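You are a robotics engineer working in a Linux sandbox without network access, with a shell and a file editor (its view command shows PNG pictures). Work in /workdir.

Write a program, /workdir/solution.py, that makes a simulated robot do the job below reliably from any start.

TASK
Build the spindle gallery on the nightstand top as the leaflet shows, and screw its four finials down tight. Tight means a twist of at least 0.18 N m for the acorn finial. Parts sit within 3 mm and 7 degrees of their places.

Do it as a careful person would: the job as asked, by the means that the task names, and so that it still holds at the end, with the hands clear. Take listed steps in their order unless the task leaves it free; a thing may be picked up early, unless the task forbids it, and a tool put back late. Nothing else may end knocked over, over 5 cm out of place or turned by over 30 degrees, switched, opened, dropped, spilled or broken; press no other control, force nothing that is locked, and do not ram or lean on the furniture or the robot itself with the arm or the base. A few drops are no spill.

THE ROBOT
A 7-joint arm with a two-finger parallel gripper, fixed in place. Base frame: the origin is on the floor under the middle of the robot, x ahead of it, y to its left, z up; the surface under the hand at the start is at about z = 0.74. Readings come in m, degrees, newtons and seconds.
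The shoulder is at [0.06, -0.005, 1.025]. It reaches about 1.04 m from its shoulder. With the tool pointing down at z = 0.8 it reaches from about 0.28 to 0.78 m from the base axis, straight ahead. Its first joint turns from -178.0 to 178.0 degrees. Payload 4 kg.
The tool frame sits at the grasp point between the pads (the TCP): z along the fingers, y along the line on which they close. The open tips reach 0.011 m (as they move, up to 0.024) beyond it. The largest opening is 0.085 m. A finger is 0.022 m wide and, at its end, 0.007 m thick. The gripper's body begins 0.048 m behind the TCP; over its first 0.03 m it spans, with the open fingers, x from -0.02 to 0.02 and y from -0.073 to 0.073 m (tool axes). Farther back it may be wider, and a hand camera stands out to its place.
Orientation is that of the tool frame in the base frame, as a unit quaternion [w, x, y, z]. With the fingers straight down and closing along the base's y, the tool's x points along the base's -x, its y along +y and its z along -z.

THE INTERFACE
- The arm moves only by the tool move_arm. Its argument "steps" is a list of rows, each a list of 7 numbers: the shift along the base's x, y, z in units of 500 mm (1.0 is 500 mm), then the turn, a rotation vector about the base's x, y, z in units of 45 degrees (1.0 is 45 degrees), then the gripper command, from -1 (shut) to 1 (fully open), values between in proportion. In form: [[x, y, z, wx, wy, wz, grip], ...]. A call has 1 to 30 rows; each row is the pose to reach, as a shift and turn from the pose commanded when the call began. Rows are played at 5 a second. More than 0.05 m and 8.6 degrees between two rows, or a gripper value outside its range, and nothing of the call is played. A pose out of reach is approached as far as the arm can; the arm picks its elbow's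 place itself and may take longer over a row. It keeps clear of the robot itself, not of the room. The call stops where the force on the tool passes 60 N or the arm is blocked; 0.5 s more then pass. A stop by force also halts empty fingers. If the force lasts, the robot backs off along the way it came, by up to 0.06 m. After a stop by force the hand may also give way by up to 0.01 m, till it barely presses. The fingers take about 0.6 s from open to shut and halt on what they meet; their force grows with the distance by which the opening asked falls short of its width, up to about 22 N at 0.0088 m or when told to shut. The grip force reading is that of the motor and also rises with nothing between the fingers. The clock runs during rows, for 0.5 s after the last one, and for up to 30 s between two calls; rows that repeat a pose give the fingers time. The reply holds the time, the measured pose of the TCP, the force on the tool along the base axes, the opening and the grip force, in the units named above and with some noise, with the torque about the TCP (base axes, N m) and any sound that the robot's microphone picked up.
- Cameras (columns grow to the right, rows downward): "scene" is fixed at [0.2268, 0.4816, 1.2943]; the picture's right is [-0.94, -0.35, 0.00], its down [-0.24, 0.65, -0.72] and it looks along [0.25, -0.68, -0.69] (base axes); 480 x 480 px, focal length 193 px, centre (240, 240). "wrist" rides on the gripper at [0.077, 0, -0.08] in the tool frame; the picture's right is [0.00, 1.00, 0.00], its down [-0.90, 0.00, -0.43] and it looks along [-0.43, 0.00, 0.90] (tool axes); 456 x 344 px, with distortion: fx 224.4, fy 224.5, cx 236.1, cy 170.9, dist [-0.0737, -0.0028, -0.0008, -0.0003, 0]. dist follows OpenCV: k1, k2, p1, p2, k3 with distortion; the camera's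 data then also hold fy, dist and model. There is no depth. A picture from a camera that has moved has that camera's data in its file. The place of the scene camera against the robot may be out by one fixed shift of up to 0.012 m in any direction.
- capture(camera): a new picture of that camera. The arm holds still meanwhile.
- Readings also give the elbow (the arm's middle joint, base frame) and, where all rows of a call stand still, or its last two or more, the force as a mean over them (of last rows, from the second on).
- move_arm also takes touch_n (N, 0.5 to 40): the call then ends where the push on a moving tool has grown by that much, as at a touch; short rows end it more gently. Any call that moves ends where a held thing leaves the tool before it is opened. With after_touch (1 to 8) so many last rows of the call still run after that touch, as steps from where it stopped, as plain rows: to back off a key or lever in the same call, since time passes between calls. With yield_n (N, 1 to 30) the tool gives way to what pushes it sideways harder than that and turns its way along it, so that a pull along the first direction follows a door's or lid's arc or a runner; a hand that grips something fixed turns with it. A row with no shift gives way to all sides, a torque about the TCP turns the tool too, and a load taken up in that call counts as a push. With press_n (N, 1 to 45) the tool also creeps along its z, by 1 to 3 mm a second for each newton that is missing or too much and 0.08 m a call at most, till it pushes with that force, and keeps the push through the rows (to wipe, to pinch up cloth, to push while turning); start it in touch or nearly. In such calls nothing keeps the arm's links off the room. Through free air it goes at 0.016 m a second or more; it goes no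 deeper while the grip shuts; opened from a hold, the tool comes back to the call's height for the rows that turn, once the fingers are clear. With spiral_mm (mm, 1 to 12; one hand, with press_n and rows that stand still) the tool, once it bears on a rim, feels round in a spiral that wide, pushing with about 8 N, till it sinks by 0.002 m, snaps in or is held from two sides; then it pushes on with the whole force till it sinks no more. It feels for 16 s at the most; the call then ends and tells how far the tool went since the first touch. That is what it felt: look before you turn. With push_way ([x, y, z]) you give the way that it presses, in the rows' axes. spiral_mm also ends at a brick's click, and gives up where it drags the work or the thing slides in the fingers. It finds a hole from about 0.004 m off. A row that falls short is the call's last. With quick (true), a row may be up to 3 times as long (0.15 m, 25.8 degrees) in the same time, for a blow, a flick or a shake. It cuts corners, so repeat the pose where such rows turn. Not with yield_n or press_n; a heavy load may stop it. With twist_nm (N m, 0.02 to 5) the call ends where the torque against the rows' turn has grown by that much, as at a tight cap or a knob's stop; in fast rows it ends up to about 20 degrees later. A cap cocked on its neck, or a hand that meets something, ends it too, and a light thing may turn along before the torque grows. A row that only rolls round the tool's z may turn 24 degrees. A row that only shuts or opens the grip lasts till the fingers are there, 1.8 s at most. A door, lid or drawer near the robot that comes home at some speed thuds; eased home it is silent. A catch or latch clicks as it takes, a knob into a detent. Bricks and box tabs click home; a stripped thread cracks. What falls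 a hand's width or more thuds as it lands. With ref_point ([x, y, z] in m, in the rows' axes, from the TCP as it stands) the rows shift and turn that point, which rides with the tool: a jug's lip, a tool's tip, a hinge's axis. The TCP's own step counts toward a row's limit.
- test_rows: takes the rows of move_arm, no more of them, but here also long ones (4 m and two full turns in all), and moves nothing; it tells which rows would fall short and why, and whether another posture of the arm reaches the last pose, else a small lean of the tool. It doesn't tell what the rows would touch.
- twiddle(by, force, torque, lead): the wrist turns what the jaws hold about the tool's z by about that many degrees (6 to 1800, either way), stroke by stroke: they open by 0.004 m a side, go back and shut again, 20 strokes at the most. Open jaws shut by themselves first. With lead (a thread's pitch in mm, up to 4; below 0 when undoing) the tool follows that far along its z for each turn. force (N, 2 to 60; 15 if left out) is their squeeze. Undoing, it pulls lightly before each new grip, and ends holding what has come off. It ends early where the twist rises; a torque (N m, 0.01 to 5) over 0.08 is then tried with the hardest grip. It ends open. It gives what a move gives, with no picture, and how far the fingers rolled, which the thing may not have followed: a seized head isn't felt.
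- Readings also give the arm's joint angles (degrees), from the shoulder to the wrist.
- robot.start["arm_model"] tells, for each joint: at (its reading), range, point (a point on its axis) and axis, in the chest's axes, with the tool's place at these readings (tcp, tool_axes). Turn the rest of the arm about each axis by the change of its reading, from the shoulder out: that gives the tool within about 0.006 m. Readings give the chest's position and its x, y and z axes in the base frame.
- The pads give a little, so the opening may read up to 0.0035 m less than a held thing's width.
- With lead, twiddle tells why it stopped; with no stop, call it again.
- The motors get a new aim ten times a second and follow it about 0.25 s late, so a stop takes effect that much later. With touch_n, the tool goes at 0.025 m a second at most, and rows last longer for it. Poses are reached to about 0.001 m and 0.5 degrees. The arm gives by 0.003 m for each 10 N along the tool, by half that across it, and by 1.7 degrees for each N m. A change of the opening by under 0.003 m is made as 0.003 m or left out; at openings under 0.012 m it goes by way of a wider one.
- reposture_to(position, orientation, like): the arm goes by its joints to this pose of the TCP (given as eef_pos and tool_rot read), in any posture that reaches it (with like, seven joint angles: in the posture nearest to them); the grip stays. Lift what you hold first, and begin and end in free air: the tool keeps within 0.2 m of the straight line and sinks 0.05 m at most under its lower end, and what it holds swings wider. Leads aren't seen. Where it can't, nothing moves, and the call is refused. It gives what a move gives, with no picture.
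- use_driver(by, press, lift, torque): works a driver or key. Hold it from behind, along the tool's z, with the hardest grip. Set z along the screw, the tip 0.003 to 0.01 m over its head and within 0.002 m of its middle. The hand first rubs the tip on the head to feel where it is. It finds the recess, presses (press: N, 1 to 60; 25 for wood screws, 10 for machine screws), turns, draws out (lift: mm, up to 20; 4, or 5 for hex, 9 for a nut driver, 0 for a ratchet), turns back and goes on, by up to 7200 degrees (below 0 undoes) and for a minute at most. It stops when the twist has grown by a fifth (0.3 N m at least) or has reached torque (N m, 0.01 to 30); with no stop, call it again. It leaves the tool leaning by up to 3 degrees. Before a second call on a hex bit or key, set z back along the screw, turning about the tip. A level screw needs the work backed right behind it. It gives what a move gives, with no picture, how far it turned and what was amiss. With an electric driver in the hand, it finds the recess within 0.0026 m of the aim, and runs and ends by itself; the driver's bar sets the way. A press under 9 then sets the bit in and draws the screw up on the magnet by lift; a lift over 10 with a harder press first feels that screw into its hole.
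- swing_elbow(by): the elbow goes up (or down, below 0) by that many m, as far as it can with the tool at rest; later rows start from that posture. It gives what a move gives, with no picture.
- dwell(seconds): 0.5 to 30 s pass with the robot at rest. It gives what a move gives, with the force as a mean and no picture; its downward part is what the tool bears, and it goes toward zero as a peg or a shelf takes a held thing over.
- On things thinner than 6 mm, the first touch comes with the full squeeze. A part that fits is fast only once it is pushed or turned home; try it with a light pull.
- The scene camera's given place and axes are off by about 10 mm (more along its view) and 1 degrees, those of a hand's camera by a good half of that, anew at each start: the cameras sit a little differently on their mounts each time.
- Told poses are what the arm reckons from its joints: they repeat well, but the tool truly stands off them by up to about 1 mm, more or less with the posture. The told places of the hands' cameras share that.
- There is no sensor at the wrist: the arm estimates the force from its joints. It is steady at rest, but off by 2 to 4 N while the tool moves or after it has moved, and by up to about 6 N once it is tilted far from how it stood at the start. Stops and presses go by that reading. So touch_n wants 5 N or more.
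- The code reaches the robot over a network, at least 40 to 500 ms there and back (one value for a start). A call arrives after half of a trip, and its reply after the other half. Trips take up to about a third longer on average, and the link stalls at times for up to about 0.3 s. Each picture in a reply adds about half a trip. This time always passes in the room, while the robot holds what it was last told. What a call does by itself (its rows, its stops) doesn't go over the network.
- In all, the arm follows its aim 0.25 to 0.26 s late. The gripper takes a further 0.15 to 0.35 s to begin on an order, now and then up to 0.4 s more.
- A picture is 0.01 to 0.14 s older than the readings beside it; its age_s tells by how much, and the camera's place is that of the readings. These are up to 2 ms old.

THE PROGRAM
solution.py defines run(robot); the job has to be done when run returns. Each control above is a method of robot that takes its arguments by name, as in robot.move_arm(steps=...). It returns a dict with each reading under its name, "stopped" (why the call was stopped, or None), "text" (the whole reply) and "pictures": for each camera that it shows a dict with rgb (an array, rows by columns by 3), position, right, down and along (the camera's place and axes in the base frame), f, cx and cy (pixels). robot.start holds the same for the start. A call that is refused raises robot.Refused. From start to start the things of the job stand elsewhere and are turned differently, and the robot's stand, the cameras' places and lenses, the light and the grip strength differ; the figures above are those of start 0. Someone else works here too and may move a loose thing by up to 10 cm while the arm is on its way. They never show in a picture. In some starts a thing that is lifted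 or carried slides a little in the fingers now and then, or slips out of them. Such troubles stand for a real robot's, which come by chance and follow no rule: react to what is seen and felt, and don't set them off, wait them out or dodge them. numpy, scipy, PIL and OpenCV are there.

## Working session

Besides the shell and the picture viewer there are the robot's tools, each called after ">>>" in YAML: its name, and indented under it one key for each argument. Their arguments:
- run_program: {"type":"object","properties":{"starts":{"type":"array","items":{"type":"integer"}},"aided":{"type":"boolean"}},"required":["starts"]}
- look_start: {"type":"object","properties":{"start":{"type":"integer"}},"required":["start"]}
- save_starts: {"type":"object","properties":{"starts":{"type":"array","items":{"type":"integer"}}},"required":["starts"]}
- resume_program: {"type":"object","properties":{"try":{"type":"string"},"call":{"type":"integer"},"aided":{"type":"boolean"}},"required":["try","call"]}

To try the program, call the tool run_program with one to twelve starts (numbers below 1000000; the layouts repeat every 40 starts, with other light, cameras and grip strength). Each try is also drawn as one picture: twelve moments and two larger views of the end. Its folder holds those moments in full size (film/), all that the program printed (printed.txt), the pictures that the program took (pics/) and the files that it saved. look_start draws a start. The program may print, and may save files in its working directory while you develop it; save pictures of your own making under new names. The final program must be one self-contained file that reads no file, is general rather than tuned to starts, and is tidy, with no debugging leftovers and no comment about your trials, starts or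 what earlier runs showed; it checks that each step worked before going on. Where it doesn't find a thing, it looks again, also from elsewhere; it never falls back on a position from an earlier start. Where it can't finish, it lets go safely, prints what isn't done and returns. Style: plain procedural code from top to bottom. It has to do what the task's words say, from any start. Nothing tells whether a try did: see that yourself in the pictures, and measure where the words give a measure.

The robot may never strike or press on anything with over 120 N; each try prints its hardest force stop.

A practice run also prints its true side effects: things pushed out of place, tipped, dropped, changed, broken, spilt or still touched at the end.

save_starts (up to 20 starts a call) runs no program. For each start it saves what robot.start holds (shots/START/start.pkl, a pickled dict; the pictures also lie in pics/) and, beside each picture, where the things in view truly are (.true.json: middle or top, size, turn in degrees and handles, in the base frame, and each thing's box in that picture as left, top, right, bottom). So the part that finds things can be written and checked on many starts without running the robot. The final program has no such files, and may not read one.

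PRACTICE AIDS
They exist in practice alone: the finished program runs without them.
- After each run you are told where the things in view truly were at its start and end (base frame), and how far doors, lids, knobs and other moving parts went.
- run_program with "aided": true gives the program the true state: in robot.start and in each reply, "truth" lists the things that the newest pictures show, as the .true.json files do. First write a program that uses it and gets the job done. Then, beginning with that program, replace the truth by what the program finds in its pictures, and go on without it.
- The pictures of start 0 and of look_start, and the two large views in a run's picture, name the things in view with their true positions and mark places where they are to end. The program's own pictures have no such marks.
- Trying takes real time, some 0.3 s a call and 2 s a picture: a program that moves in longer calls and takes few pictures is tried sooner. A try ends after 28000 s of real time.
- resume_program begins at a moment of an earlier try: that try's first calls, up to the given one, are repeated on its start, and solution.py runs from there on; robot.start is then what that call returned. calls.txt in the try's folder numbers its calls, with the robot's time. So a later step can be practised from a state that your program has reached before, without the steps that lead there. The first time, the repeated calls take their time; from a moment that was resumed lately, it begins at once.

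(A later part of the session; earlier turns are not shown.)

```bash
cd /workdir && ls -la . src dev && cat src/10_head.py
```

```text
.:
total 40
drwxr-xr-x  8 agent agent 4096 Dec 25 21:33 .
drwxr-xr-x 22 root  root  4096 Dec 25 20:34 ..
drwxr-xr-x  2 agent agent 4096 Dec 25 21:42 dev
drwxr-xr-x  2 agent agent 4096 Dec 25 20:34 pics
drwxr-xr-x 26 agent agent 4096 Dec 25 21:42 runs
drwxr-xr-x 42 agent agent 4096 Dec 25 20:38 shots
-rw-r--r--  1 agent agent 5954 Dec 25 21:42 solution.py
drwxr-xr-x  2 agent agent 4096 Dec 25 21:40 src
drwxr-xr-x  3 agent agent 4096 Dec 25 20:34 start0

dev:
total 21932
drwxr-xr-x 2 agent agent    4096 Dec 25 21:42 .
drwxr-xr-x 8 agent agent    4096 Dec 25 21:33 ..
-rw-r--r-- 1 agent agent    2951 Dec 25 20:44 ba.py
-rw-r--r-- 1 agent agent    4923 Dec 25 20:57 base.py
-rw-r--r-- 1 agent agent    1151 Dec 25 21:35 col.py
-rw-r--r-- 1 agent agent    2161 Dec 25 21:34 collect.py
-rw-r--r-- 1 agent agent    1700 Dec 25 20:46 geo.py
-rw-r--r-- 1 agent agent    1251 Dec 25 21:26 lay.py
-rw-r--r-- 1 agent agent     757 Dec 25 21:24 logm.py
-rw-r--r-- 1 agent agent 3728211 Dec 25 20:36 m_scene_0.png
-rw-r--r-- 1 agent agent 3702890 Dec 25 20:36 m_scene_10.png
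-rw-r--r-- 1 agent agent 2328705 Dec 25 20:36 m_wrist_0.png
-rw-r--r-- 1 agent agent 2281726 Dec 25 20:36 m_wrist_10.png
-rw-r--r-- 1 agent agent     573 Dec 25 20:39 mk.py
-rw-r--r-- 1 agent agent    1145 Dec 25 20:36 mont.py
-rw-r--r-- 1 agent agent    4502 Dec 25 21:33 motion0.py
-rw-r--r-- 1 agent agent  175902 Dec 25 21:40 o.png
-rw-r--r-- 1 agent agent  698378 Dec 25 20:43 o2.png
-rw-r--r-- 1 agent agent     899 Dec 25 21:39 off.py
-rw-r--r-- 1 agent agent 4608924 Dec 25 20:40 or0.png
-rw-r--r-- 1 agent agent 4840061 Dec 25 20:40 or1.png
-rw-r--r-- 1 agent agent    1011 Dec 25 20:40 ortho.py
-rw-r--r-- 1 agent agent     979 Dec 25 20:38 stats.py
-rw-r--r-- 1 agent agent    1452 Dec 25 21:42 t1.py

src:
total 32
drwxr-xr-x 2 agent agent  4096 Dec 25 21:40 .
drwxr-xr-x 8 agent agent  4096 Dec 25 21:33 ..
-rw-r--r-- 1 agent agent  3898 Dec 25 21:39 10_head.py
-rw-r--r-- 1 agent agent 12800 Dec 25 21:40 30_vision.py
-rw-r--r-- 1 agent agent  3123 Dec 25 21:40 35_map.py
"""Builds the spindle gallery on the nightstand top and screws its four finials tight.

Lengths are in metres and angles in degrees, in the robot's base frame.
"""
import math
from types import SimpleNamespace

import cv2
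import numpy as np
from scipy.optimize import least_squares
from scipy.spatial.transform import Rotation

FULL_OPEN = 0.085
CAMERA_PLACE = np.array([0.077, 0.0, -0.08])
CAMERA_TILT = 25.5
CAMERA_AXES = Rotation.from_euler("ZX", [90.0, -CAMERA_TILT], degrees=True).as_matrix()
UP = np.array([0.0, 0.0, 1.0])

# Boxes as length, width and height; turned parts as (height, radius) along their outline.
BOXES = {"top": (0.310, 0.184, 0.018), "rack": (0.136, 0.136, 0.018),
         "long rail": (0.292, 0.022, 0.016), "short rail": (0.166, 0.022, 0.016)}
PROFILES = {"post": [(0.0, 0.0108), (0.050, 0.0108)],
            "spindle": [(0.0, 0.003), (0.0065, 0.0065), (0.0565, 0.0065), (0.063, 0.003)],
            "finial": [(0.0, 0.0102), (0.008, 0.0122), (0.012, 0.013), (0.016, 0.0128), (0.020, 0.0117),
                       (0.024, 0.0095), (0.027, 0.007), (0.0295, 0.0038), (0.031, 0.0005)]}
COUNTS = {"post": 4, "long rail": 1, "short rail": 2, "finial": 4}

# Places on the nightstand top, in its own frame, and heights over the bench.
RODS = [(-0.135, 0.072), (0.135, 0.072), (-0.135, -0.072), (0.135, -0.072)]
HOLES = [(x, 0.072) for x in (-0.09, -0.045, 0.0, 0.045, 0.09)] + [(x, y) for x in (-0.135, 0.135) for y in (0.024, -0.024)]
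RACK_HOLES = [(x, y) for x in (-0.045, 0.0, 0.045) for y in (-0.045, 0.0, 0.045)]
TOP_FACE, POST_TOP, RAIL_TOP, ROD_TIP = 0.018, 0.068, 0.084, 0.094
TENON = 0.0065
LEAFLET_WIDTH, LEAFLET_DEPTH, LEAFLET_HEIGHT = 0.42, 0.193, 0.265

S = SimpleNamespace()


class Trouble(Exception):
    """A step did not work out."""


# ---------------------------------------------------------------- geometry

def wrap(angle):
    return (angle + 180.0) % 360.0 - 180.0


def heading(v):
    return math.degrees(math.atan2(v[1], v[0]))


def unit(angle):
    return np.array([math.cos(math.radians(angle)), math.sin(math.radians(angle)), 0.0])


def spun(angle):
    return np.c_[unit(angle), unit(angle + 90.0), UP]


def flat(v):
    return np.linalg.norm(np.asarray(v)[..., :2], axis=-1)


def thing(kind, xy, yaw=0.0, height=0.0):
    """A thing whose underside's middle stands at xy, so high over the bench."""
    return SimpleNamespace(kind=kind, pos=np.array([xy[0], xy[1], S.bench + height]), rot=spun(yaw))


def yaw_of(part):
    return heading(part.rot[:, 0])


def at(part, xy, z=0.0):
    """Base-frame places of points given in a thing's own frame."""
    xy = np.asarray(xy, float)
    return part.pos + xy @ part.rot[:, :2].T + z * part.rot[:, 2]


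def cloud(part):
    """Points that span a thing's convex hull."""
    if part.kind in BOXES:
        length, width, height = BOXES[part.kind]
        local = np.array([(x * length, y * width, z) for x in (-0.5, 0.5) for y in (-0.5, 0.5) for z in (0, height)])
    else:
        local = np.array([r * unit(a) + z * UP for z, r in PROFILES[part.kind] for a in range(0, 360, 10)])
    return part.pos + local @ part.rot.T


def hand_boxes(width):
    """The gripper at an opening, as (lower corner, upper corner) boxes in the tool frame."""
    tip, half = finger_reach(width), width / 2
    finger = [((-0.011, half, tip - 0.02), (0.011, half + 0.009, tip)),
              ((-0.012, half, tip - 0.04), (0.012, half + 0.016, tip - 0.02)),
              ((-0.02, min(half, 0.013), -0.075), (0.02, half + 0.034, tip - 0.04))]
    mirrored = [((a[0], -b[1], a[2]), (b[0], -a[1], b[2])) for a, b in finger]
    return np.array(finger + mirrored + [((-0.038, -0.07, -0.14), (0.038, 0.07, -0.06))])


def finger_reach(width):
    """How far the fingertips stand out beyond the grasp point."""
    return math.sqrt(0.0572 ** 2 - (width / 2 - 0.0015) ** 2) - 0.0322 + 0.0035 * width / FULL_OPEN
```

```bash
cd /workdir && cat src/30_vision.py src/35_map.py
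```

```text
# ---------------------------------------------------------------- pictures

def look():
    """Takes a wrist picture, and ties the tool's readings to the camera's."""
    pic = picture(S.robot.capture(camera="wrist")["pictures"]["wrist"], S.reply["opening"])
    shift = pic.tool_pos - S.pos
    S.bias, S.aim, S.pos, S.rot = S.bias + shift, S.aim + shift, pic.tool_pos, pic.tool_rot
    return pic


def picture(raw, opening):
    u, _, vt = np.linalg.svd(np.c_[raw["right"], raw["down"], raw["along"]])
    pic = SimpleNamespace(raw=raw, rgb=raw["rgb"].astype(np.float32), axes=u @ vt, opening=opening, blind=None)
    pic.tool_rot = pic.axes @ CAMERA_AXES.T
    pic.tool_pos = raw["position"] - pic.tool_rot @ CAMERA_PLACE
    logs = np.log(cv2.GaussianBlur(pic.rgb, (0, 0), 0.8) + 6.0)
    pic.tint = logs[..., ::2] - logs[..., 1:2]
    return pic


def camera(pic):
    """The camera's true place and axes, with the error of its mount taken out."""
    return pic.raw["position"] + pic.axes @ S.mount[:3], pic.axes @ Rotation.from_rotvec(S.mount[3:]).as_matrix()


def project(pic, points):
    place, axes = camera(pic)
    d = (np.asarray(points) - place) @ axes
    depth = np.maximum(d[..., 2], 1e-3)
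    x, y = np.clip(d[..., 0] / depth, -1.5, 1.5), np.clip(d[..., 1] / depth, -1.5, 1.5)
    k1, k2, p1, p2, k3 = pic.raw["dist"]
    r = np.minimum(x * x + y * y, 2.6)
    gain = 1 + r * (k1 + r * (k2 + r * k3))
    x, y = x * gain + 2 * p1 * x * y + p2 * (r + 2 * x * x), y * gain + p1 * (r + 2 * y * y) + 2 * p2 * x * y
    return np.stack([pic.raw["cx"] + pic.raw["f"] * x, pic.raw["cy"] + pic.raw["fy"] * y], axis=-1)


def unproject(pic, pixels, z):
    """Where the rays through these pixels meet the level z."""
    lens = np.array([[pic.raw["f"], 0, pic.raw["cx"]], [0, pic.raw["fy"], pic.raw["cy"]], [0, 0, 1.0]])
    xy = cv2.undistortPoints(np.array(pixels, float).reshape(-1, 1, 2), lens, np.array(pic.raw["dist"], float))[:, 0]
    place, axes = camera(pic)
    rays = np.c_[xy, np.ones(len(xy))] @ axes.T
    return place + rays * ((z - place[2]) / np.minimum(rays[:, 2:], -1e-3))


def sample(image, pixels, outside=0.0):
    pixels = pixels.astype(np.float32)
    return cv2.remap(image, pixels[..., 0], pixels[..., 1], cv2.INTER_LINEAR,
                     borderMode=cv2.BORDER_CONSTANT, borderValue=(outside,) * 3)


def outline(pic, points, spacing=3.0):
    """Points along the silhouette of a convex body, and their level outward normals."""
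    place, _ = camera(pic)
    shadow = (points[:, :2] - place[:2]) / np.maximum(place[2] - points[:, 2:], 0.005)
    order = cv2.convexHull(shadow.astype(np.float32), returnPoints=False).ravel()
    corners, ahead = points[order], points[np.roll(order, -1)]
    sides = shadow[np.roll(order, -1)] - shadow[order]
    lengths = np.linalg.norm(sides, axis=1) + 1e-9
    ends = np.cumsum(lengths)
    marks = np.linspace(0, ends[-1], int(np.clip(ends[-1] * pic.raw["f"] / spacing, 16, 400)), endpoint=False)
    side = np.searchsorted(ends, marks, side="right")
    share = (1 - (ends[side] - marks) / lengths[side])[:, None]
    normals = np.c_[sides[:, 1], -sides[:, 0], np.zeros(len(sides))] / lengths[:, None]
    return corners[side] * (1 - share) + ahead[side] * share, normals[side]


def covered(pic, bodies, margin=0):
    """The pixels that these convex bodies fill."""
    mask = np.zeros(pic.rgb.shape[:2], np.uint8)
    for points in bodies:
        cv2.fillPoly(mask, [np.round(project(pic, outline(pic, points)[0])).astype(np.int32)], 1)
    return cv2.dilate(mask, np.ones((2 * margin + 1, 2 * margin + 1), np.uint8)).astype(np.float32)


def blind(pic):
    """The pixels that the gripper hides."""
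    if pic.blind is None:
        mask = np.zeros(pic.rgb.shape[:2], np.uint8)
        for low, high in hand_boxes(pic.opening):
            corners = np.array([(x, y, z) for x in (low[0], high[0]) for y in (low[1], high[1]) for z in (max(low[2], -0.09), high[2])])
            pixels = project(pic, pic.tool_pos + corners @ pic.tool_rot.T)
            cv2.fillConvexPoly(mask, cv2.convexHull(np.round(pixels).astype(np.int32)), 1)
        pic.blind = cv2.dilate(mask, np.ones((7, 7), np.uint8)).astype(np.float32)
    return pic.blind


def tints(pic, pixels):
    """How much redder and how much bluer than the bench the picture is at these pixels."""
    tint = sample(pic.tint, pixels) - S.bench_tint
    return tint[..., 0], tint[..., 1]


def edges(pic, points, normals, span):
    """How far outside each outline point the wood really gives way to the bench; also a weight for each."""
    pixel = 0.0005 / np.linalg.norm(project(pic, points + 0.0005 * normals) - project(pic, points), axis=1).clip(1e-3)
    steps = np.arange(-2 * span - 7, 2 * span + 8)
    pixels = project(pic, points[:, None] + normals[:, None] * (pixel[:, None] * steps / 2)[..., None])
    red, blue = tints(pic, pixels)
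    unseen = sample(blind(pic), pixels, 1.0) > 0.01
    count = 4 * span + 1

    def window(values, first, last):
        return np.mean([values[:, i:i + count] for i in range(first + 7, last + 8)], axis=0)

    inner, outer = window(red, -6, -1), window(red, 1, 6)
    plain = (window(red, 4, 7) < 0.4 * inner + 0.01) & (window(red, 4, 7) < 0.1) & (window(blue, 4, 7) < 0.1)
    valid = plain & (inner - outer > 0.08) & (window(unseen, -7, 7) == 0)
    score = np.where(valid, (inner - outer) * (1 - 0.3 * np.abs(steps[7:-7]) / (2 * span + 1)), 0.0)
    best = score.argmax(axis=1)
    rows = np.arange(len(points))
    colours = sample(pic.rgb, pixels)[rows[:, None], best[:, None] + np.arange(15)]
    wood, bench = colours[:, :3].mean(axis=1), colours[:, -3:].mean(axis=1)
    contrast = wood - bench
    share = ((colours[:, 2:-2] - bench[:, None]) * contrast[:, None]).sum(axis=2) / ((contrast ** 2).sum(axis=1)[:, None] + 1.0)
    offset = (steps[7:-7][best] + share.clip(-0.1, 1.1).sum(axis=1) - 5.5) / 2 * pixel
    return offset, np.where(score[rows, best] > 0, 1 / pixel, 0.0), ~unseen[:, 2 * span + 7]


def fit(part, pics, span=8):
    """Shifts and turns a thing until its silhouette lies on the edges in the pictures.

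    Returns the share of the visible outline that matches, and how uncertain the place is.
    """
    quality, doubt = 0.0, 1.0
    for reach in (span, max(span // 2, 2), 2, 2):
        rows, values, weights, visible = [], [], [], 0
        for pic in pics:
            points, normals = outline(pic, cloud(part))
            offset, weight, seen = edges(pic, points, normals, reach)
            arm = np.cross(points - part.pos, normals)[:, 2] * (part.kind in BOXES or part.rot[2, 2] < 0.9)
            rows.append(np.c_[normals[:, :2], arm])
            values.append(offset)
            weights.append(weight)
            visible += seen.sum()
        rows, values, weights = np.vstack(rows), np.concatenate(values), np.concatenate(weights)
        if np.count_nonzero(weights) < 8:
            return 0.0, 1.0
        move = np.zeros(3)
        for slack in np.geomspace(reach, max(reach / 4, 0.5), 6):
            miss = (values - rows @ move) * weights
            trust = weights ** 2 / (1 + (miss / slack) ** 2) ** 2
            normal = rows.T @ (rows * trust[:, None]) + np.diag([1e4, 1e4, 1e2])
            move = np.linalg.solve(normal, rows.T @ (values * trust))
        part.pos = part.pos + [move[0], move[1], 0.0]
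        part.rot = spun(math.degrees(move[2])) @ part.rot
        quality = np.count_nonzero((weights > 0) & (np.abs(miss) < 1.2)) / max(visible, 1)
        doubt = math.sqrt(np.trace(np.linalg.inv(normal)[:2, :2]))
    return quality, doubt


def dot(pic, point, radius, search=0.004, axes=np.eye(3)):
    """The middle of the dark hole near this point, in the plane through it, or None."""
    cell = radius / 8
    half = int((search + 2 * radius) / cell)
    x, y = np.meshgrid(np.arange(-half, half + 1) * cell, np.arange(-half, half + 1) * cell)
    places = point + x[..., None] * axes[:, 0] + y[..., None] * axes[:, 1]
    pixels = project(pic, places)
    light = np.log(sample(pic.rgb, pixels, 1.0)[..., 0] + 6.0)
    inside = np.hypot(*np.mgrid[-16:17, -16:17])
    disc, ring = (inside <= 7).astype(np.float32), ((inside >= 10) & (inside <= 12.5)).astype(np.float32)
    response = cv2.filter2D(light, -1, ring / ring.sum() - disc / disc.sum())
    response[np.hypot(x, y) > search] = 0
    row, col = np.unravel_index(response.argmax(), response.shape)
    if response[row, col] < 0.2:
        return None
    centre = places[row, col]
    spokes = np.array([unit(a) for a in range(0, 360, 15)]) @ axes.T
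    steps = np.linspace(0.3, 1.6, 27) * radius
    for _ in range(3):
        pixels = project(pic, centre + spokes[:, None] * steps[:, None])
        if not (pixels > 1).all() or not (pixels < np.array(pic.rgb.shape[1::-1]) - 2).all():
            return None
        red = sample(pic.rgb, pixels)[..., 0]
        face, dark = red[:, -4:].mean(axis=1, keepdims=True), red[:, :8].mean(axis=1, keepdims=True)
        good = (face > 1.25 * dark + 2)[:, 0] & (face > 0.7 * np.median(face))[:, 0]
        if good.sum() < 17:
            return None
        rim = steps[0] + ((face - red) / np.maximum(face - dark, 1)).clip(0, 1).sum(axis=1) * (steps[1] - steps[0])
        design = np.c_[spokes @ axes[:, :2], np.ones(len(spokes))]
        trust = good * 1.0
        for _ in range(3):
            shift = np.linalg.lstsq(design * trust[:, None], rim * trust, rcond=None)[0]
            trust = good / (1 + ((rim - design @ shift) / (0.08 * radius)) ** 2)
        centre = centre + axes[:, :2] @ shift[:2]
    return centre if abs(shift[2] / radius - 1) < 0.3 and trust.mean() > 0.5 else None


def dark_spots(pic, z):
    """All small dark spots on a bright ground, as places at the level z."""
    red = cv2.GaussianBlur(pic.rgb[..., 0], (0, 0), 0.7)
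    ground = cv2.morphologyEx(red, cv2.MORPH_CLOSE, cv2.getStructuringElement(cv2.MORPH_ELLIPSE, (17, 17)))
    count, _, stats, centres = cv2.connectedComponentsWithStats(((red < 0.72 * ground) & (ground > 60)).astype(np.uint8))
    keep = [i for i in range(1, count) if 3 <= stats[i, 4] <= 220 and max(stats[i, 2:4]) < 2 * min(stats[i, 2:4]) + 2]
    return unproject(pic, centres[keep], z) if keep else np.zeros((0, 3))


def spot_top(pic):
    """The nightstand top, from the pattern of its empty holes, or None."""
    spots = dark_spots(pic, S.bench + TOP_FACE)
    gaps = flat(spots[:, None] - spots)
    best, most = None, 7.0
    for i, j in zip(*np.nonzero(np.abs(gaps - 0.18) < 0.016)):
        scale = gaps[i, j] / 0.18
        top = thing("top", (spots[i] + spots[j]) / 2, heading(spots[j] - spots[i]))
        top.pos = at(top, (0.0, -0.072 * scale))
        misses = flat(at(top, np.array(HOLES) * scale)[:, None] - spots).min(axis=1)
        score = (1 - (misses / 0.012).clip(0, 1) ** 2).sum()
        if score > most:
            best, most = top, score
    return best


def sight_holes(pic, top):
    """Pairs of hole number and pixel for the top's holes in a picture, given its rough place."""
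    expected = at(top, HOLES, TOP_FACE)
    spots = dark_spots(pic, expected[0, 2])
    shifts = (spots[:, None] - expected).reshape(-1, 3)
    shifts = shifts[flat(shifts) < 0.03]
    if not len(shifts):
        return []
    votes = (flat(shifts[:, None] - shifts) < 0.007).sum(axis=1)
    shift = np.median(shifts[flat(shifts - shifts[votes.argmax()]) < 0.007], axis=0)
    found = [(i, dot(pic, place + shift, 0.004, 0.008)) for i, place in enumerate(expected)]
    return [(i, project(pic, place)) for i, place in found if place is not None] if votes.max() >= 4 else []


def adjust_mount(sightings, top):
    """Solves for the camera mount's error, the top's place and the bench's height. Returns the error in pixels."""
    def misses(x):
        S.mount, top.pos, top.rot = x[:6], x[6:9], spun(math.degrees(x[9]))
        holes = at(top, HOLES, TOP_FACE)
        errors = [(project(pic, holes[[i for i, _ in seen]]) - [uv for _, uv in seen]).ravel() for pic, seen in sightings]
        return np.concatenate(errors + [x[:3] * 30, x[3:6] * 20, [(x[8] - 0.74) * 1000]])

    start = np.r_[S.mount, top.pos, math.radians(yaw_of(top))]
    errors = misses(least_squares(misses, start, loss="soft_l1", f_scale=0.4, x_scale=0.01).x)
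    S.bench = top.pos[2]
    return np.median(np.abs(errors))


def learn_bench_tint(pics, top):
    ring = [(x, y) for x in np.linspace(-0.18, 0.18, 25) for y in np.linspace(-0.12, 0.12, 17) if abs(x) > 0.17 or abs(y) > 0.11]
    found = []
    for pic in pics:
        pixels = project(pic, at(top, ring))[None]
        found.append(sample(pic.tint, pixels)[sample(blind(pic), pixels, 1.0) == 0])
    found = np.concatenate(found)
    S.bench_tint = np.median(found[found[:, 0] < np.percentile(found[:, 0], 70)], axis=0)


# ---------------------------------------------------------------- the map of the bench

CELL = 0.0025


def grid():
    """Cells of the bench round the top: rows follow y and columns follow x."""
    steps = np.arange(-300, 301) * CELL
    x, y = np.meshgrid(S.map_middle[0] + steps, S.map_middle[1] + steps)
    return np.dstack([x, y, np.full_like(x, S.bench)])


def cells_of(points):
    return (np.asarray(points)[..., :2] - S.map_middle[:2]) / CELL + 300


def footprint(part, margin=0.0):
    mask = np.zeros((601, 601), np.uint8)
    cv2.fillConvexPoly(mask, cv2.convexHull(np.round(cells_of(cloud(part)) * 16).astype(np.int32)), 1, shift=4)
    return cv2.distanceTransform(1 - mask, cv2.DIST_L2, 3) * CELL <= margin


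def carve(pics, hidden, height):
    """For each cell at a height: whether all views show wood there, whether all show the bench, or all show paper."""
    places = grid() + height * UP
    views, wood, bench, paper = np.zeros((4, 601, 601))
    for pic, mask in zip(pics, hidden):
        pixels = project(pic, places)
        seen = sample(mask, pixels, 1.0) == 0
        red, blue = tints(pic, pixels)
        views += seen
        wood += seen & (red - 0.7 * np.maximum(blue, 0) > 0.13)
        bench += seen & (np.abs(red) < 0.08) & (blue < 0.06)
        paper += seen & (blue > 0.11) & (red > 0.04)
    enough = views >= 2
    return enough & (wood > 0.85 * views), enough & (bench > 0.7 * views), enough & (paper > 0.85 * views)


def blobs(mask, least):
    """The patches of a mask of at least so many cells, each as middle, length, width and heading."""
    count, labels, stats, _ = cv2.connectedComponentsWithStats(mask.astype(np.uint8), connectivity=4)
    found = []
    for i in np.nonzero(stats[1:, 4] >= least)[0] + 1:
        middle, size, angle = cv2.minAreaRect(np.argwhere(labels == i)[:, ::-1].astype(np.float32))
        found.append((S.map_middle[:2] + (np.array(middle) - 300) * CELL, (max(size) + 1) * CELL, (min(size) + 1) * CELL,
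                      angle + 90 * (size[1] > size[0])))
    return found


def opened(mask, cells):
    return cv2.morphologyEx(mask.astype(np.uint8), cv2.MORPH_OPEN, cv2.getStructuringElement(cv2.MORPH_ELLIPSE, (cells, cells))) > 0


def best_box(maps, bands, allowed, yaws):
    """Where a box best fits: each band is a map's number, a weight, and x and y limits in the box's frame."""
    y, x = np.mgrid[-90:91, -90:91] * CELL
    best = (-1.0, None, 0.0)
    for yaw in yaws:
        along, across = x * unit(yaw)[0] + y * unit(yaw)[1], y * unit(yaw)[0] - x * unit(yaw)[1]
        score = np.zeros((601, 601), np.float32)
        for number, weight, (x0, x1), (y0, y1) in bands:
            band = ((along >= x0) & (along <= x1) & (across >= y0) & (across <= y1)).astype(np.float32)
            score += cv2.filter2D(maps[number].astype(np.float32), -1, band * weight / band.sum())
        score[~allowed] = -1
        row, col = np.unravel_index(score.argmax(), score.shape)
        if score[row, col] > best[0]:
            best = (score[row, col], S.map_middle[:2] + (np.array([col, row]) - 300) * CELL, yaw)
    return best
```

```bash
cd /workdir && cat dev/motion0.py dev/collect.py dev/off.py dev/logm.py
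```

```text
import math
from types import SimpleNamespace
import cv2
import numpy as np
from scipy.optimize import least_squares
from scipy.spatial.transform import Rotation

S = SimpleNamespace()
FULL_OPEN = 0.085

def wrap(a):
    return (a + 180.0) % 360.0 - 180.0

def heading(v):
    return math.degrees(math.atan2(v[1], v[0]))

def unit(a):
    return np.array([math.cos(math.radians(a)), math.sin(math.radians(a))])

def orientation(yaw, pitch=0.0, roll=0.0):
    return Rotation.from_euler("ZYX", [yaw, -pitch, 180.0 + roll], degrees=True).as_matrix()

def angles(rot):
    yaw, pitch, roll = Rotation.from_matrix(rot).as_euler("ZYX", degrees=True)
    return yaw, -pitch, wrap(roll - 180.0)

def note(reply):
    S.reply = reply
    w, x, y, z = reply["tool_rot"]
    S.rot = Rotation.from_quat([x, y, z, w]).as_matrix()
    S.pos = np.array(reply["eef_pos"]) + S.bias
    return reply

def setup(robot):
    S.robot = robot
    S.bias = np.zeros(3)
    note(robot.start)
    S.aim, S.aim_rot, S.width = S.pos, S.rot, FULL_OPEN
    model = robot.start["arm_model"]
    joints = np.array(model["point"])
    S.shoulder = np.array(robot.start["chest position"]) + [joints[0, 0], joints[0, 1], joints[1, 2]]
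    S.upper = np.linalg.norm(joints[3] - joints[1])
    S.fore = np.linalg.norm(joints[5] - joints[3])
    S.hand = np.linalg.norm(np.array(model["tcp"]) - joints[5])
    S.reach = S.upper + S.fore - 0.008

def azimuth(p):
    return heading(np.asarray(p)[:2] - S.shoulder[:2])

def radius(p):
    return np.linalg.norm(np.asarray(p)[:2] - S.shoulder[:2])

def reachable(p, rot, spin=165.0):
    wrist = p - S.hand * rot[:, 2] - S.shoulder
    span = np.linalg.norm(wrist)
    if not 0.262 < span < S.reach:
        return False
    out = np.r_[unit(heading(wrist)), 0.0]
    rise = math.asin(wrist[2] / span) + math.acos((S.upper ** 2 + span ** 2 - S.fore ** 2) / (2 * S.upper * span))
    forearm = (wrist - S.upper * (out * math.cos(rise) + [0, 0, math.sin(rise)])) / S.fore
    hinge = np.cross(forearm, rot[:, 2])
    if hinge @ [-out[1], out[0], 0] < 0.17 or forearm @ rot[:, 2] < -0.37:
        return False
    return abs(heading([rot[:, 0] @ np.cross(rot[:, 2], hinge), rot[:, 0] @ hinge])) <= spin

def play(poses, **options):
    grip = float(np.clip(2 * S.width / FULL_OPEN - 1, -1, 1))
    while poses:
        count = 1
        while count < min(30, len(poses)) and np.trace(poses[count][1] @ S.aim_rot.T) > -0.3:
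            count += 1
        batch, poses = poses[:count], poses[count:]
        rows = [[*((p - S.aim) / 0.5), *(Rotation.from_matrix(rot @ S.aim_rot.T).as_rotvec(degrees=True) / 45), grip]
                for p, rot in batch]
        note(S.robot.move_arm(steps=np.array(rows).tolist(), **options))
        S.aim, S.aim_rot = batch[-1]
        if S.reply["stopped"] or np.linalg.norm(S.pos - S.aim) > 0.004:
            S.aim, S.aim_rot = S.pos, S.rot
            return False
        S.aim = S.aim + 0.3 * (S.pos - S.aim)
        S.aim_rot = Rotation.from_rotvec(0.3 * Rotation.from_matrix(S.rot @ S.aim_rot.T).as_rotvec()).as_matrix() @ S.aim_rot
    return True

def polar(p, rot, spin=0.0):
    yaw, pitch, roll = angles(rot)
    return np.array([radius(p), azimuth(p), p[2], spin + wrap(yaw - azimuth(p) - spin), pitch, roll])

def pose_of(key):
    rot = orientation(key[1] + key[3], key[4], key[5])
    p = np.r_[S.shoulder[:2] + key[0] * unit(key[1]), key[2]]
    return p, rot

def within_reach(p, rot):
    wrist = p - S.hand * rot[:, 2] - S.shoulder
    excess = np.linalg.norm(wrist[:2]) - math.sqrt(S.reach ** 2 - wrist[2] ** 2)
    return p - max(excess, 0.0) * np.r_[unit(heading(wrist)), 0.0], rot

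def travel(p, rot, height=0.92):
    first = polar(S.aim, S.aim_rot, S.reply["joint angles"][6])
    last = polar(p, rot)
    keys = [first, first.copy(), last.copy(), last]
    keys[1][2] = max(first[2], height)
    keys[2][2] = max(last[2], height)
    poses = []
    for a, b in zip(keys, keys[1:]):
        d = b - a
        shift = math.hypot(d[0], d[2], max(a[0], b[0]) * math.radians(d[1]))
        count = math.ceil(max(shift / 0.04, math.hypot(d[1] + d[3], d[4], d[5]) / 7.0))
        poses += [within_reach(*pose_of(a + d * (i + 1) / count)) for i in range(count)]
    return play(poses)

def view_pose(target, distance, yaw, pitch, above=0.0):
    rot = orientation(yaw, pitch)
    sight = math.radians(25.5 - above)
    return np.asarray(target) - rot @ (distance * np.array([-math.sin(sight), 0, math.cos(sight)]) + [0.077, 0, -0.08]), rot

import pickle, time
LOG=[]
def snap(name,cam='wrist'):
    r=S.robot.capture(camera=cam)
    LOG.append((name,r['pictures'][cam],{k:v for k,v in S.reply.items() if k not in('pictures','truth')},r.get('truth')))
    for t in r.get('truth') or []: TR[(t['name'],tuple(t['centre']))]=t
TR={}
def goto(name,p,R,h=0.92):
    ok=reachable(p,R,180)
    if not ok: return
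    r=travel(p,R,h); (r or print)and 0 and print(name,r,((S.pos-p)*1000).round(1),Rotation.from_matrix(S.rot@R.T).as_rotvec(degrees=True).round(1),S.reply['joint angles'],S.reply['clock'],S.reply['stopped'])
    snap(name)
def run(robot):
    setup(robot)
    for t in robot.start['truth']: TR[(t['name'],tuple(t['centre']))]=t
    for c in ('scene','wrist'): LOG.append(('start_'+c,robot.start['pictures'][c],{k:v for k,v in robot.start.items() if k not in('pictures','truth')},robot.start['truth']))
    b=[t for t in TR.values() if t['name']=='nightstand top'][0]; c=np.r_[b['centre'][:2],0.758]; az=azimuth(c)
    S.width=0.085
    for da in (25,0,-25,-50,-75):
        goto('outer',*pose_of([0.52,az+da,1.07,0,32,0]),1.07)
    for da in (-70,-35,0,35):
        goto('inner',*pose_of([0.36,az+da,1.05,0,12,0]),1.05)
    for y,p,d in((0,25,0.26),(-75,0,0.24),(-150,0,0.24),(0,0,0.24),(75,0,0.24),(150,0,0.24),(40,30,0.2)):
        goto('cal',*view_pose(c,d,az+y,p,10))
    pickle.dump(LOG,open('log.pkl','wb'))
    T=lambda n:[t for t in TR.values() if t['name']==n]
    sp=np.mean([t['centre'] for t in T('turned spindle')],axis=0)
    goto('rack',*view_pose([*sp[:2],0.758],0.22,azimuth(sp),10,10))
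    for n in('corner post','acorn finial'):
        if not T(n): continue
        t=min(T(n),key=lambda t:abs(radius(t['centre'])-0.45)); p=np.array(t['centre'])
        goto(n,np.r_[p[:2]-0.04*unit(azimuth(p)),0.85],orientation(azimuth(p)))
    for t in T('short rail'):
        p=np.array(t['centre'])
        for s in(90,-90):
            if abs(wrap(t['yaw']+s-azimuth(p)))<150 and radius(p)<0.62: goto('side',*view_pose(p,0.2,t['yaw']+s,-12,5))
    travel(*pose_of([0.4,az,1.05,0,0,0]))
    pickle.dump(LOG,open('log.pkl','wb'))
    pickle.dump(list(TR.values()),open('truth.pkl','wb'))
import pickle,glob,sys,time
for f in sorted(glob.glob('/workdir/src/[1-4]*.py')): exec(compile(open(f).read(),f,'exec'))
np.set_printoptions(precision=2,suppress=True,linewidth=220)
def load(run,s):
    L=pickle.load(open(f'/workdir/runs/{run}_start{s}/log.pkl','rb'))
    P=[]
    for l in L:
        if 'dist' in l[1]:
            p=picture(l[1],l[2]['opening']); p.name=l[0]; p.truth=l[3]; P.append(p)
    T={(t['name'],tuple(t['centre'])):t for l in L for t in l[3] or []}
    S.mount=np.zeros(6); S.bench=0.74; S.shoulder=np.array([0.06,0,1.025])
    return P,list(T.values())
def calib(P):
    top=next(t for t in (spot_top(p) for p in P if p.name=='outer') if t is not None)
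    sg=[]
    for p in P:
        if p.name=='cal':
            seen=sight_holes(p,top)
            if seen: sg.append((p,seen)); e=adjust_mount(sg,top)
    learn_bench_tint([p for p,_ in sg],top)
    return top,sg,e
import sys,pickle,cv2,numpy as np
# logm.py out scale ncols run:idx,idx,...
out=sys.argv[1]; sc=float(sys.argv[2]); nc=int(sys.argv[3]); ims=[]
for a in sys.argv[4:]:
    run,idx=a.split(':'); import glob
    L=pickle.load(open(glob.glob(f'runs/{run}_*/log.pkl')[0],'rb'))
    for i in idx.split(','):
        l=L[int(i)]; im=cv2.resize(l[1]['rgb'][:,:,::-1].copy(),None,fx=sc,fy=sc,interpolation=cv2.INTER_CUBIC)
        cv2.putText(im,f'{run}:{i} {l[0]}',(3,14),0,0.5,(0,0,255),1); ims.append(im)
H=max(i.shape[0] for i in ims);W=max(i.shape[1] for i in ims)
ims=[cv2.copyMakeBorder(i,0,H-i.shape[0],0,W-i.shape[1],0) for i in ims]
while len(ims)%nc: ims.append(ims[0]*0)
cv2.imwrite(out,np.vstack([np.hstack(ims[i:i+nc]) for i in range(0,len(ims),nc)]))
```

View /workdir/start0/pics/000_scene.png

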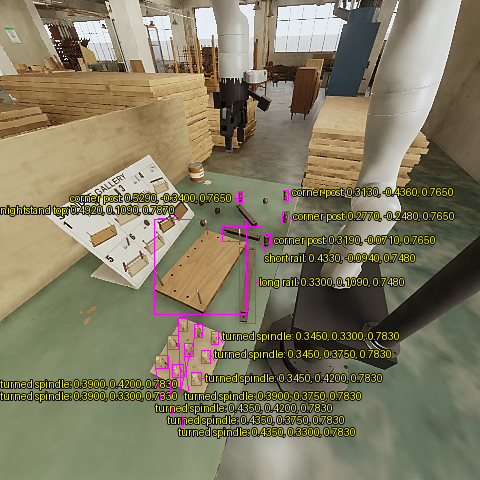

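```bash
cd /workdir && cat dev/lay.py dev/geo.py dev/t1.py; python3 dev/lay.py | head -50; ls runs; ls shots/3 shots/3/pics; nproc; free -g
```

```text
import json,numpy as np,pickle
from scipy.spatial.transform import Rotation as Ro
def layout(s):
    T={}
    for cam in ['scene','wrist']:
        for t in json.load(open(f'shots/{s}/pics/000_{cam}.true.json'))['things']:
            T[(t['name'],tuple(t['centre']))]=t
    return list(T.values())
if __name__=='__main__':
  np.set_printoptions(precision=3,suppress=True,linewidth=220)
  sh=np.array([0.06,0])
  for s in range(40):
    T=layout(s); g=lambda n:[t for t in T if t['name']==n]
    top=g('nightstand top')[0]; a=np.radians(top['yaw']); M=np.array([[np.cos(a),-np.sin(a)],[np.sin(a),np.cos(a)]])
    rods=np.array([[x,y] for x in(-.135,.135) for y in(-.072,.072)])@M.T+top['centre'][:2]
    d=lambda n: np.array(sorted([np.linalg.norm(t['centre'][:2]-sh) for t in g(n)]))
    rr=np.linalg.norm(rods-sh,axis=1)
    rails=[(round(float(np.linalg.norm(t['centre'][:2]-sh)),2),int((t['yaw']-np.degrees(np.arctan2(t['centre'][1],t['centre'][0]-.06))+90)%180-90)) for t in g('long rail')+g('short rail')]
    sp=d('turned spindle')
    print(s,'rods',rr.min().round(3),rr.max().round(3),'sp',sp.max().round(3) if len(sp) else None,'post',d('corner post'),'fin',d('acorn finial'),rails,[ (t['centre'],t['size'],t['yaw']) for t in g('leaflet')])
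import pickle,numpy as np,cv2
from scipy.spatial.transform import Rotation as Ro
np.set_printoptions(precision=4,suppress=True,linewidth=200)
def orth(M):
    u,s,v=np.linalg.svd(M);return u@v
def cam(c,dC=(6.776,2.572,5.452),dR=(.477,.743,-.016)):
    R=orth(np.c_[c['right'],c['down'],c['along']]);C=c['position']+R@np.array(dC)/1000
    return C,R@Ro.from_rotvec(dR,degrees=True).as_matrix()
def proj(c,P,**k):
    C,R=cam(c,**k)
    d=(np.asarray(P)-C)@R; x=d[...,0]/d[...,2];y=d[...,1]/d[...,2]
    k1,k2,p1,p2,k3=c['dist'];r=x*x+y*y;s=1+k1*r+k2*r*r
    x,y=x*s+2*p1*x*y+p2*(r+2*x*x),y*s+p1*(r+2*y*y)+2*p2*x*y
    return np.stack([c['cx']+c['f']*x,c['cy']+c['fy']*y],-1)
def ray(c,u,**k):
    C,R=cam(c,**k);K=np.array([[c['f'],0,c['cx']],[0,c['fy'],c['cy']],[0,0,1]])
    x=cv2.undistortPoints(np.array([[u]],float),K,c['dist'])[0,0];return C,R@[*x,1]
def rect(c,o,ex,ey,xr,yr,s=8,gam=0.7,grid=10,**k):
    X,Y=np.meshgrid(np.arange(xr[0],xr[1],1/s),np.arange(yr[1],yr[0],-1/s))
    uv=proj(c,np.array(o)+(X[...,None]*np.array(ex)+Y[...,None]*np.array(ey))/1000,**k).astype('f4')
    im=cv2.remap(c['rgb'][:,:,::-1].copy(),uv[...,0],uv[...,1],cv2.INTER_CUBIC)
    im=((im/255.)**gam*255).astype('u1')
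    for x in range(xr[0],xr[1]):
        for y in range(yr[0]+1,yr[1]+1):
            if x%5==0 and y%5==0: cv2.circle(im,((x-xr[0])*s,(yr[1]-y)*s),2 if x%10==0 and y%10==0 else 1,(255,0,0) if x else (0,0,255),-1)
    for y in range(yr[0]+1,yr[1]+1):
        if y%10==0: cv2.putText(im,str(y),(0,(yr[1]-y)*s+4),0,.45,(255,255,255),1)
    return im
def side(c,o,xr,yr,**k):
    C,R=cam(c);d=np.array(o)-C;e=np.array([d[1],-d[0],0]);e/=np.linalg.norm(e)
    return rect(c,o,e,[0,0,1],xr,yr,**k)

def tr(r):
    return [(t['centre'],t['yaw']) for t in S.robot.capture(camera='scene')['truth'] if t['name']=='nightstand top']
def st(n,p=None,R=None):
    print(n,((S.pos-p)*1000).round(1) if p is not None else S.pos.round(4),Rotation.from_matrix(S.rot@R.T).as_rotvec(degrees=True).round(1) if R is not None else '',S.reply['joint angles'],S.reply['wrist_force'],S.reply['stopped'])
def run(robot):
    setup(robot)
    b=[t for t in robot.start['truth'] if t['name']=='nightstand top'][0]; c=np.r_[b['centre'][:2],0.758]; az=azimuth(c)
    travel(*pose_of([0.45,az,1.05,0,0,0]),1.05)
    for r,z,y in((0.5,0.88,175),(0.5,0.88,-179),(0.6,0.88,-179),(0.68,0.88,179),(0.70,0.88,0),(0.71,0.875,0),(0.715,0.875,0),(0.24,0.85,0),(0.27,0.85,179)):
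        p,R=pose_of([r,az+(-35 if r>0.62 else 0),z,y,0,0]); travel(p,R); st(f'{r} {z} {y} {reachable(p,R,180)}',p,R)
        if r>0.69:
            ok=play([(p-[0,0,0.001*i],R) for i in range(1,12)],touch_n=6); st(' touch',p-[0,0,0.011],R)
    S.width=0.06
    R=orientation(az); p=c+[0,0,0.03]; travel(p,R)
    play([(p-[0,0,0.001*i],R) for i in range(1,25)],touch_n=6); st('touch'); print(tr(0))
    d=-np.r_[unit(az),0]
    for f in (8,15):
        p=S.pos.copy(); play([(S.aim,R)]*5,press_n=f); st('press')
        p=S.aim; play([(p+d*0.002*i,R) for i in range(1,9)],press_n=f); st('drag'); print(tr(0))
    p=S.aim;play([(p+[0,0,0.02],R)]); print(tr(0))
    travel(*pose_of([0.45,az,1.05,0,0,0]),1.05)
0 rods 0.351 0.566 sp 0.563 post [0.269 0.33  0.504 0.579] fin [] [(0.29, 81), (0.38, 12)] []
1 rods 0.506 0.716 sp 0.746 post [0.389 0.455 0.515 0.563] fin [] [(0.44, 72), (0.65, -14)] []
2 rods 0.424 0.672 sp 0.672 post [0.421 0.502 0.582 0.633] fin [0.7] [(0.39, 54), (0.5, -55), (0.51, 9)] []
3 rods 0.5 0.72 sp 0.746 post [0.447 0.451 0.488 0.703] fin [] [(0.46, 65), (0.72, 65)] []
4 rods 0.447 0.678 sp 0.711 post [0.515 0.555 0.655 0.675] fin [] [(0.42, 57), (0.59, 13)] []
5 rods 0.56 0.719 sp 0.722 post [0.475 0.583 0.744 0.88 ] fin [] [(0.48, 74), (0.63, 6)] []
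6 rods 0.599 0.741 sp 0.722 post [0.491 0.504 0.531 0.782] fin [] [(0.49, 68), (0.68, 22)] []
7 rods 0.347 0.578 sp 0.634 post [0.385 0.475 0.5   0.637] fin [] [(0.35, 54), (0.46, 6)] []
8 rods 0.461 0.677 sp 0.705 post [0.421 0.495 0.584 0.598] fin [] [(0.39, 87), (0.69, -6)] []
9 rods 0.342 0.608 sp 0.641 post [0.343 0.349 0.441 0.469] fin [0.401 0.598] [(0.34, 56), (0.29, -4), (0.53, 0)] []
10 rods 0.35 0.571 sp 0.634 post [0.279 0.332 0.391 0.568] fin [] [(0.34, 63), (0.46, 11)] []
11 rods 0.344 0.558 sp 0.563 post [0.431 0.471 0.587 0.596] fin [] [(0.3, 69), (0.39, 13)] []
12 rods 0.521 0.668 sp 0.675 post [0.365 0.437 0.708 0.726] fin [] [(0.41, 69), (0.6, -10)] []
13 rods 0.32 0.596 sp 0.641 post [0.355 0.384 0.386 0.572] fin [] [(0.31, 49), (0.58, 2)] []
14 rods 0.419 0.63 sp 0.672 post [0.363 0.427 0.551 0.672] fin [] [(0.39, 62), (0.4, 10)] []
15 rods 0.462 0.667 sp 0.711 post [0.355 0.367 0.449 0.662] fin [] [(0.3, 63), (0.53, -3)] []
16 rods 0.339 0.594 sp 0.682 post [0.245 0.27  0.337 0.408] fin [] [(0.37, 42), (0.41, -8)] []
17 rods 0.496 0.687 sp 0.711 post [0.47  0.525 0.584 0.654] fin [] [(0.38, 73), (0.49, -7)] []
18 rods 0.48 0.711 sp 0.681 post [0.534 0.554 0.582 0.706] fin [] [(0.45, 72), (0.53, 35)] []
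19 rods 0.478 0.728 sp 0.713 post [0.512 0.556 0.595 0.734] fin [0.451 0.579] [(0.44, 73), (0.55, -1), (0.68, 10)] []
20 rods 0.375 0.542 sp 0.563 post [0.314 0.388 0.481 0.495] fin [] [(0.28, 62), (0.34, 18)] []
21 rods 0.444 0.624 sp 0.642 post [0.395 0.583 0.589 0.639] fin [] [(0.38, 64), (0.47, -59)] []
22 rods 0.553 0.744 sp 0.746 post [0.459 0.496 0.5   0.701] fin [] [(0.44, 66), (0.58, -3)] []
23 rods 0.413 0.629 sp 0.672 post [0.353 0.453 0.455 0.478] fin [] [(0.37, 55), (0.56, 77)] []
24 rods 0.467 0.728 sp 0.681 post [0.4   0.546 0.774 0.801] fin [] [(0.54, 46), (0.54, 19)] []
25 rods 0.442 0.661 sp 0.672 post [0.331 0.474 0.52  0.627] fin [] [(0.38, 51), (0.42, 7)] []
26 rods 0.348 0.566 sp 0.601 post [0.41  0.464 0.494 0.563] fin [] [(0.27, 55), (0.54, -57)] []
27 rods 0.499 0.731 sp 0.746 post [0.442 0.596 0.599 0.66 ] fin [] [(0.47, 55), (0.55, -1)] []
28 rods 0.385 0.6 sp None post [0.305 0.382 0.428 0.654] fin [0.29  0.307 0.307 0.532] [(0.31, 50), (0.54, 70), (0.5, -31)] []
29 rods 0.343 0.646 sp 0.682 post [0.238 0.335 0.42  0.433] fin [] [(0.33, 44), (0.38, -4)] []
30 rods 0.377 0.586 sp 0.634 post [0.271 0.303 0.527 0.632] fin [] [(0.33, 65), (0.5, -5)] []
31 rods 0.372 0.588 sp 0.601 post [0.246 0.494 0.52  0.566] fin [] [(0.32, 57), (0.37, 18)] []
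32 rods 0.423 0.657 sp 0.675 post [0.373 0.487 0.604 0.721] fin [] [(0.39, -70), (0.57, 12)] []
33 rods 0.531 0.745 sp 0.713 post [0.407 0.41  0.588 0.675] fin [] [(0.46, 61), (0.55, 17)] []
34 rods 0.569 0.721 sp 0.746 post [0.383 0.53  0.557 0.651] fin [] [(0.64, 35), (0.55, 4), (0.51, 15)] []
35 rods 0.523 0.674 sp 0.705 post [0.446 0.563 0.616 0.661] fin [] [(0.42, 66), (0.51, 4)] []
36 rods 0.446 0.683 sp 0.704 post [0.357 0.458 0.509 0.517] fin [] [(0.4, 57), (0.5, 9)] []
37 rods 0.467 0.666 sp 0.679 post [0.407 0.493 0.494 0.636] fin [0.372 0.373 0.44  0.583] [(0.4, 58), (0.74, 75), (0.45, -68)] [([0.501, 0.663, 0.873], [0.42, 0.193, 0.265], -35.0)]
38 rods 0.355 0.612 sp 0.641 post [0.223 0.406 0.486 0.663] fin [] [(0.36, 53), (0.34, -26)] []
39 rods 0.463 0.715 sp 0.711 post [0.348 0.475 0.722 0.771] fin [0.33  0.4   0.578 0.656] [(0.44, 68), (0.49, 7), (0.45, 21)] []
002_start1
004_start0
005_start0
006_start0
007_start0
008_start0
009_start0
010_start0
011_start0
012_start0
013_start0
014_start1
014_start10
014_start25
014_start5
015_start1
015_start10
015_start11
015_start12
015_start25
015_start3
015_start5
015_start6
016_start6
shots/3:
pics
start.pkl

shots/3/pics:
000_scene.json
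000_scene.png
000_scene.true.json
000_wrist.json
000_wrist.png
000_wrist.true.json
2
               total        used        free      shared  buff/cache   available
Mem:               3           0           3           0           0           3
Swap:              0           0           0
```

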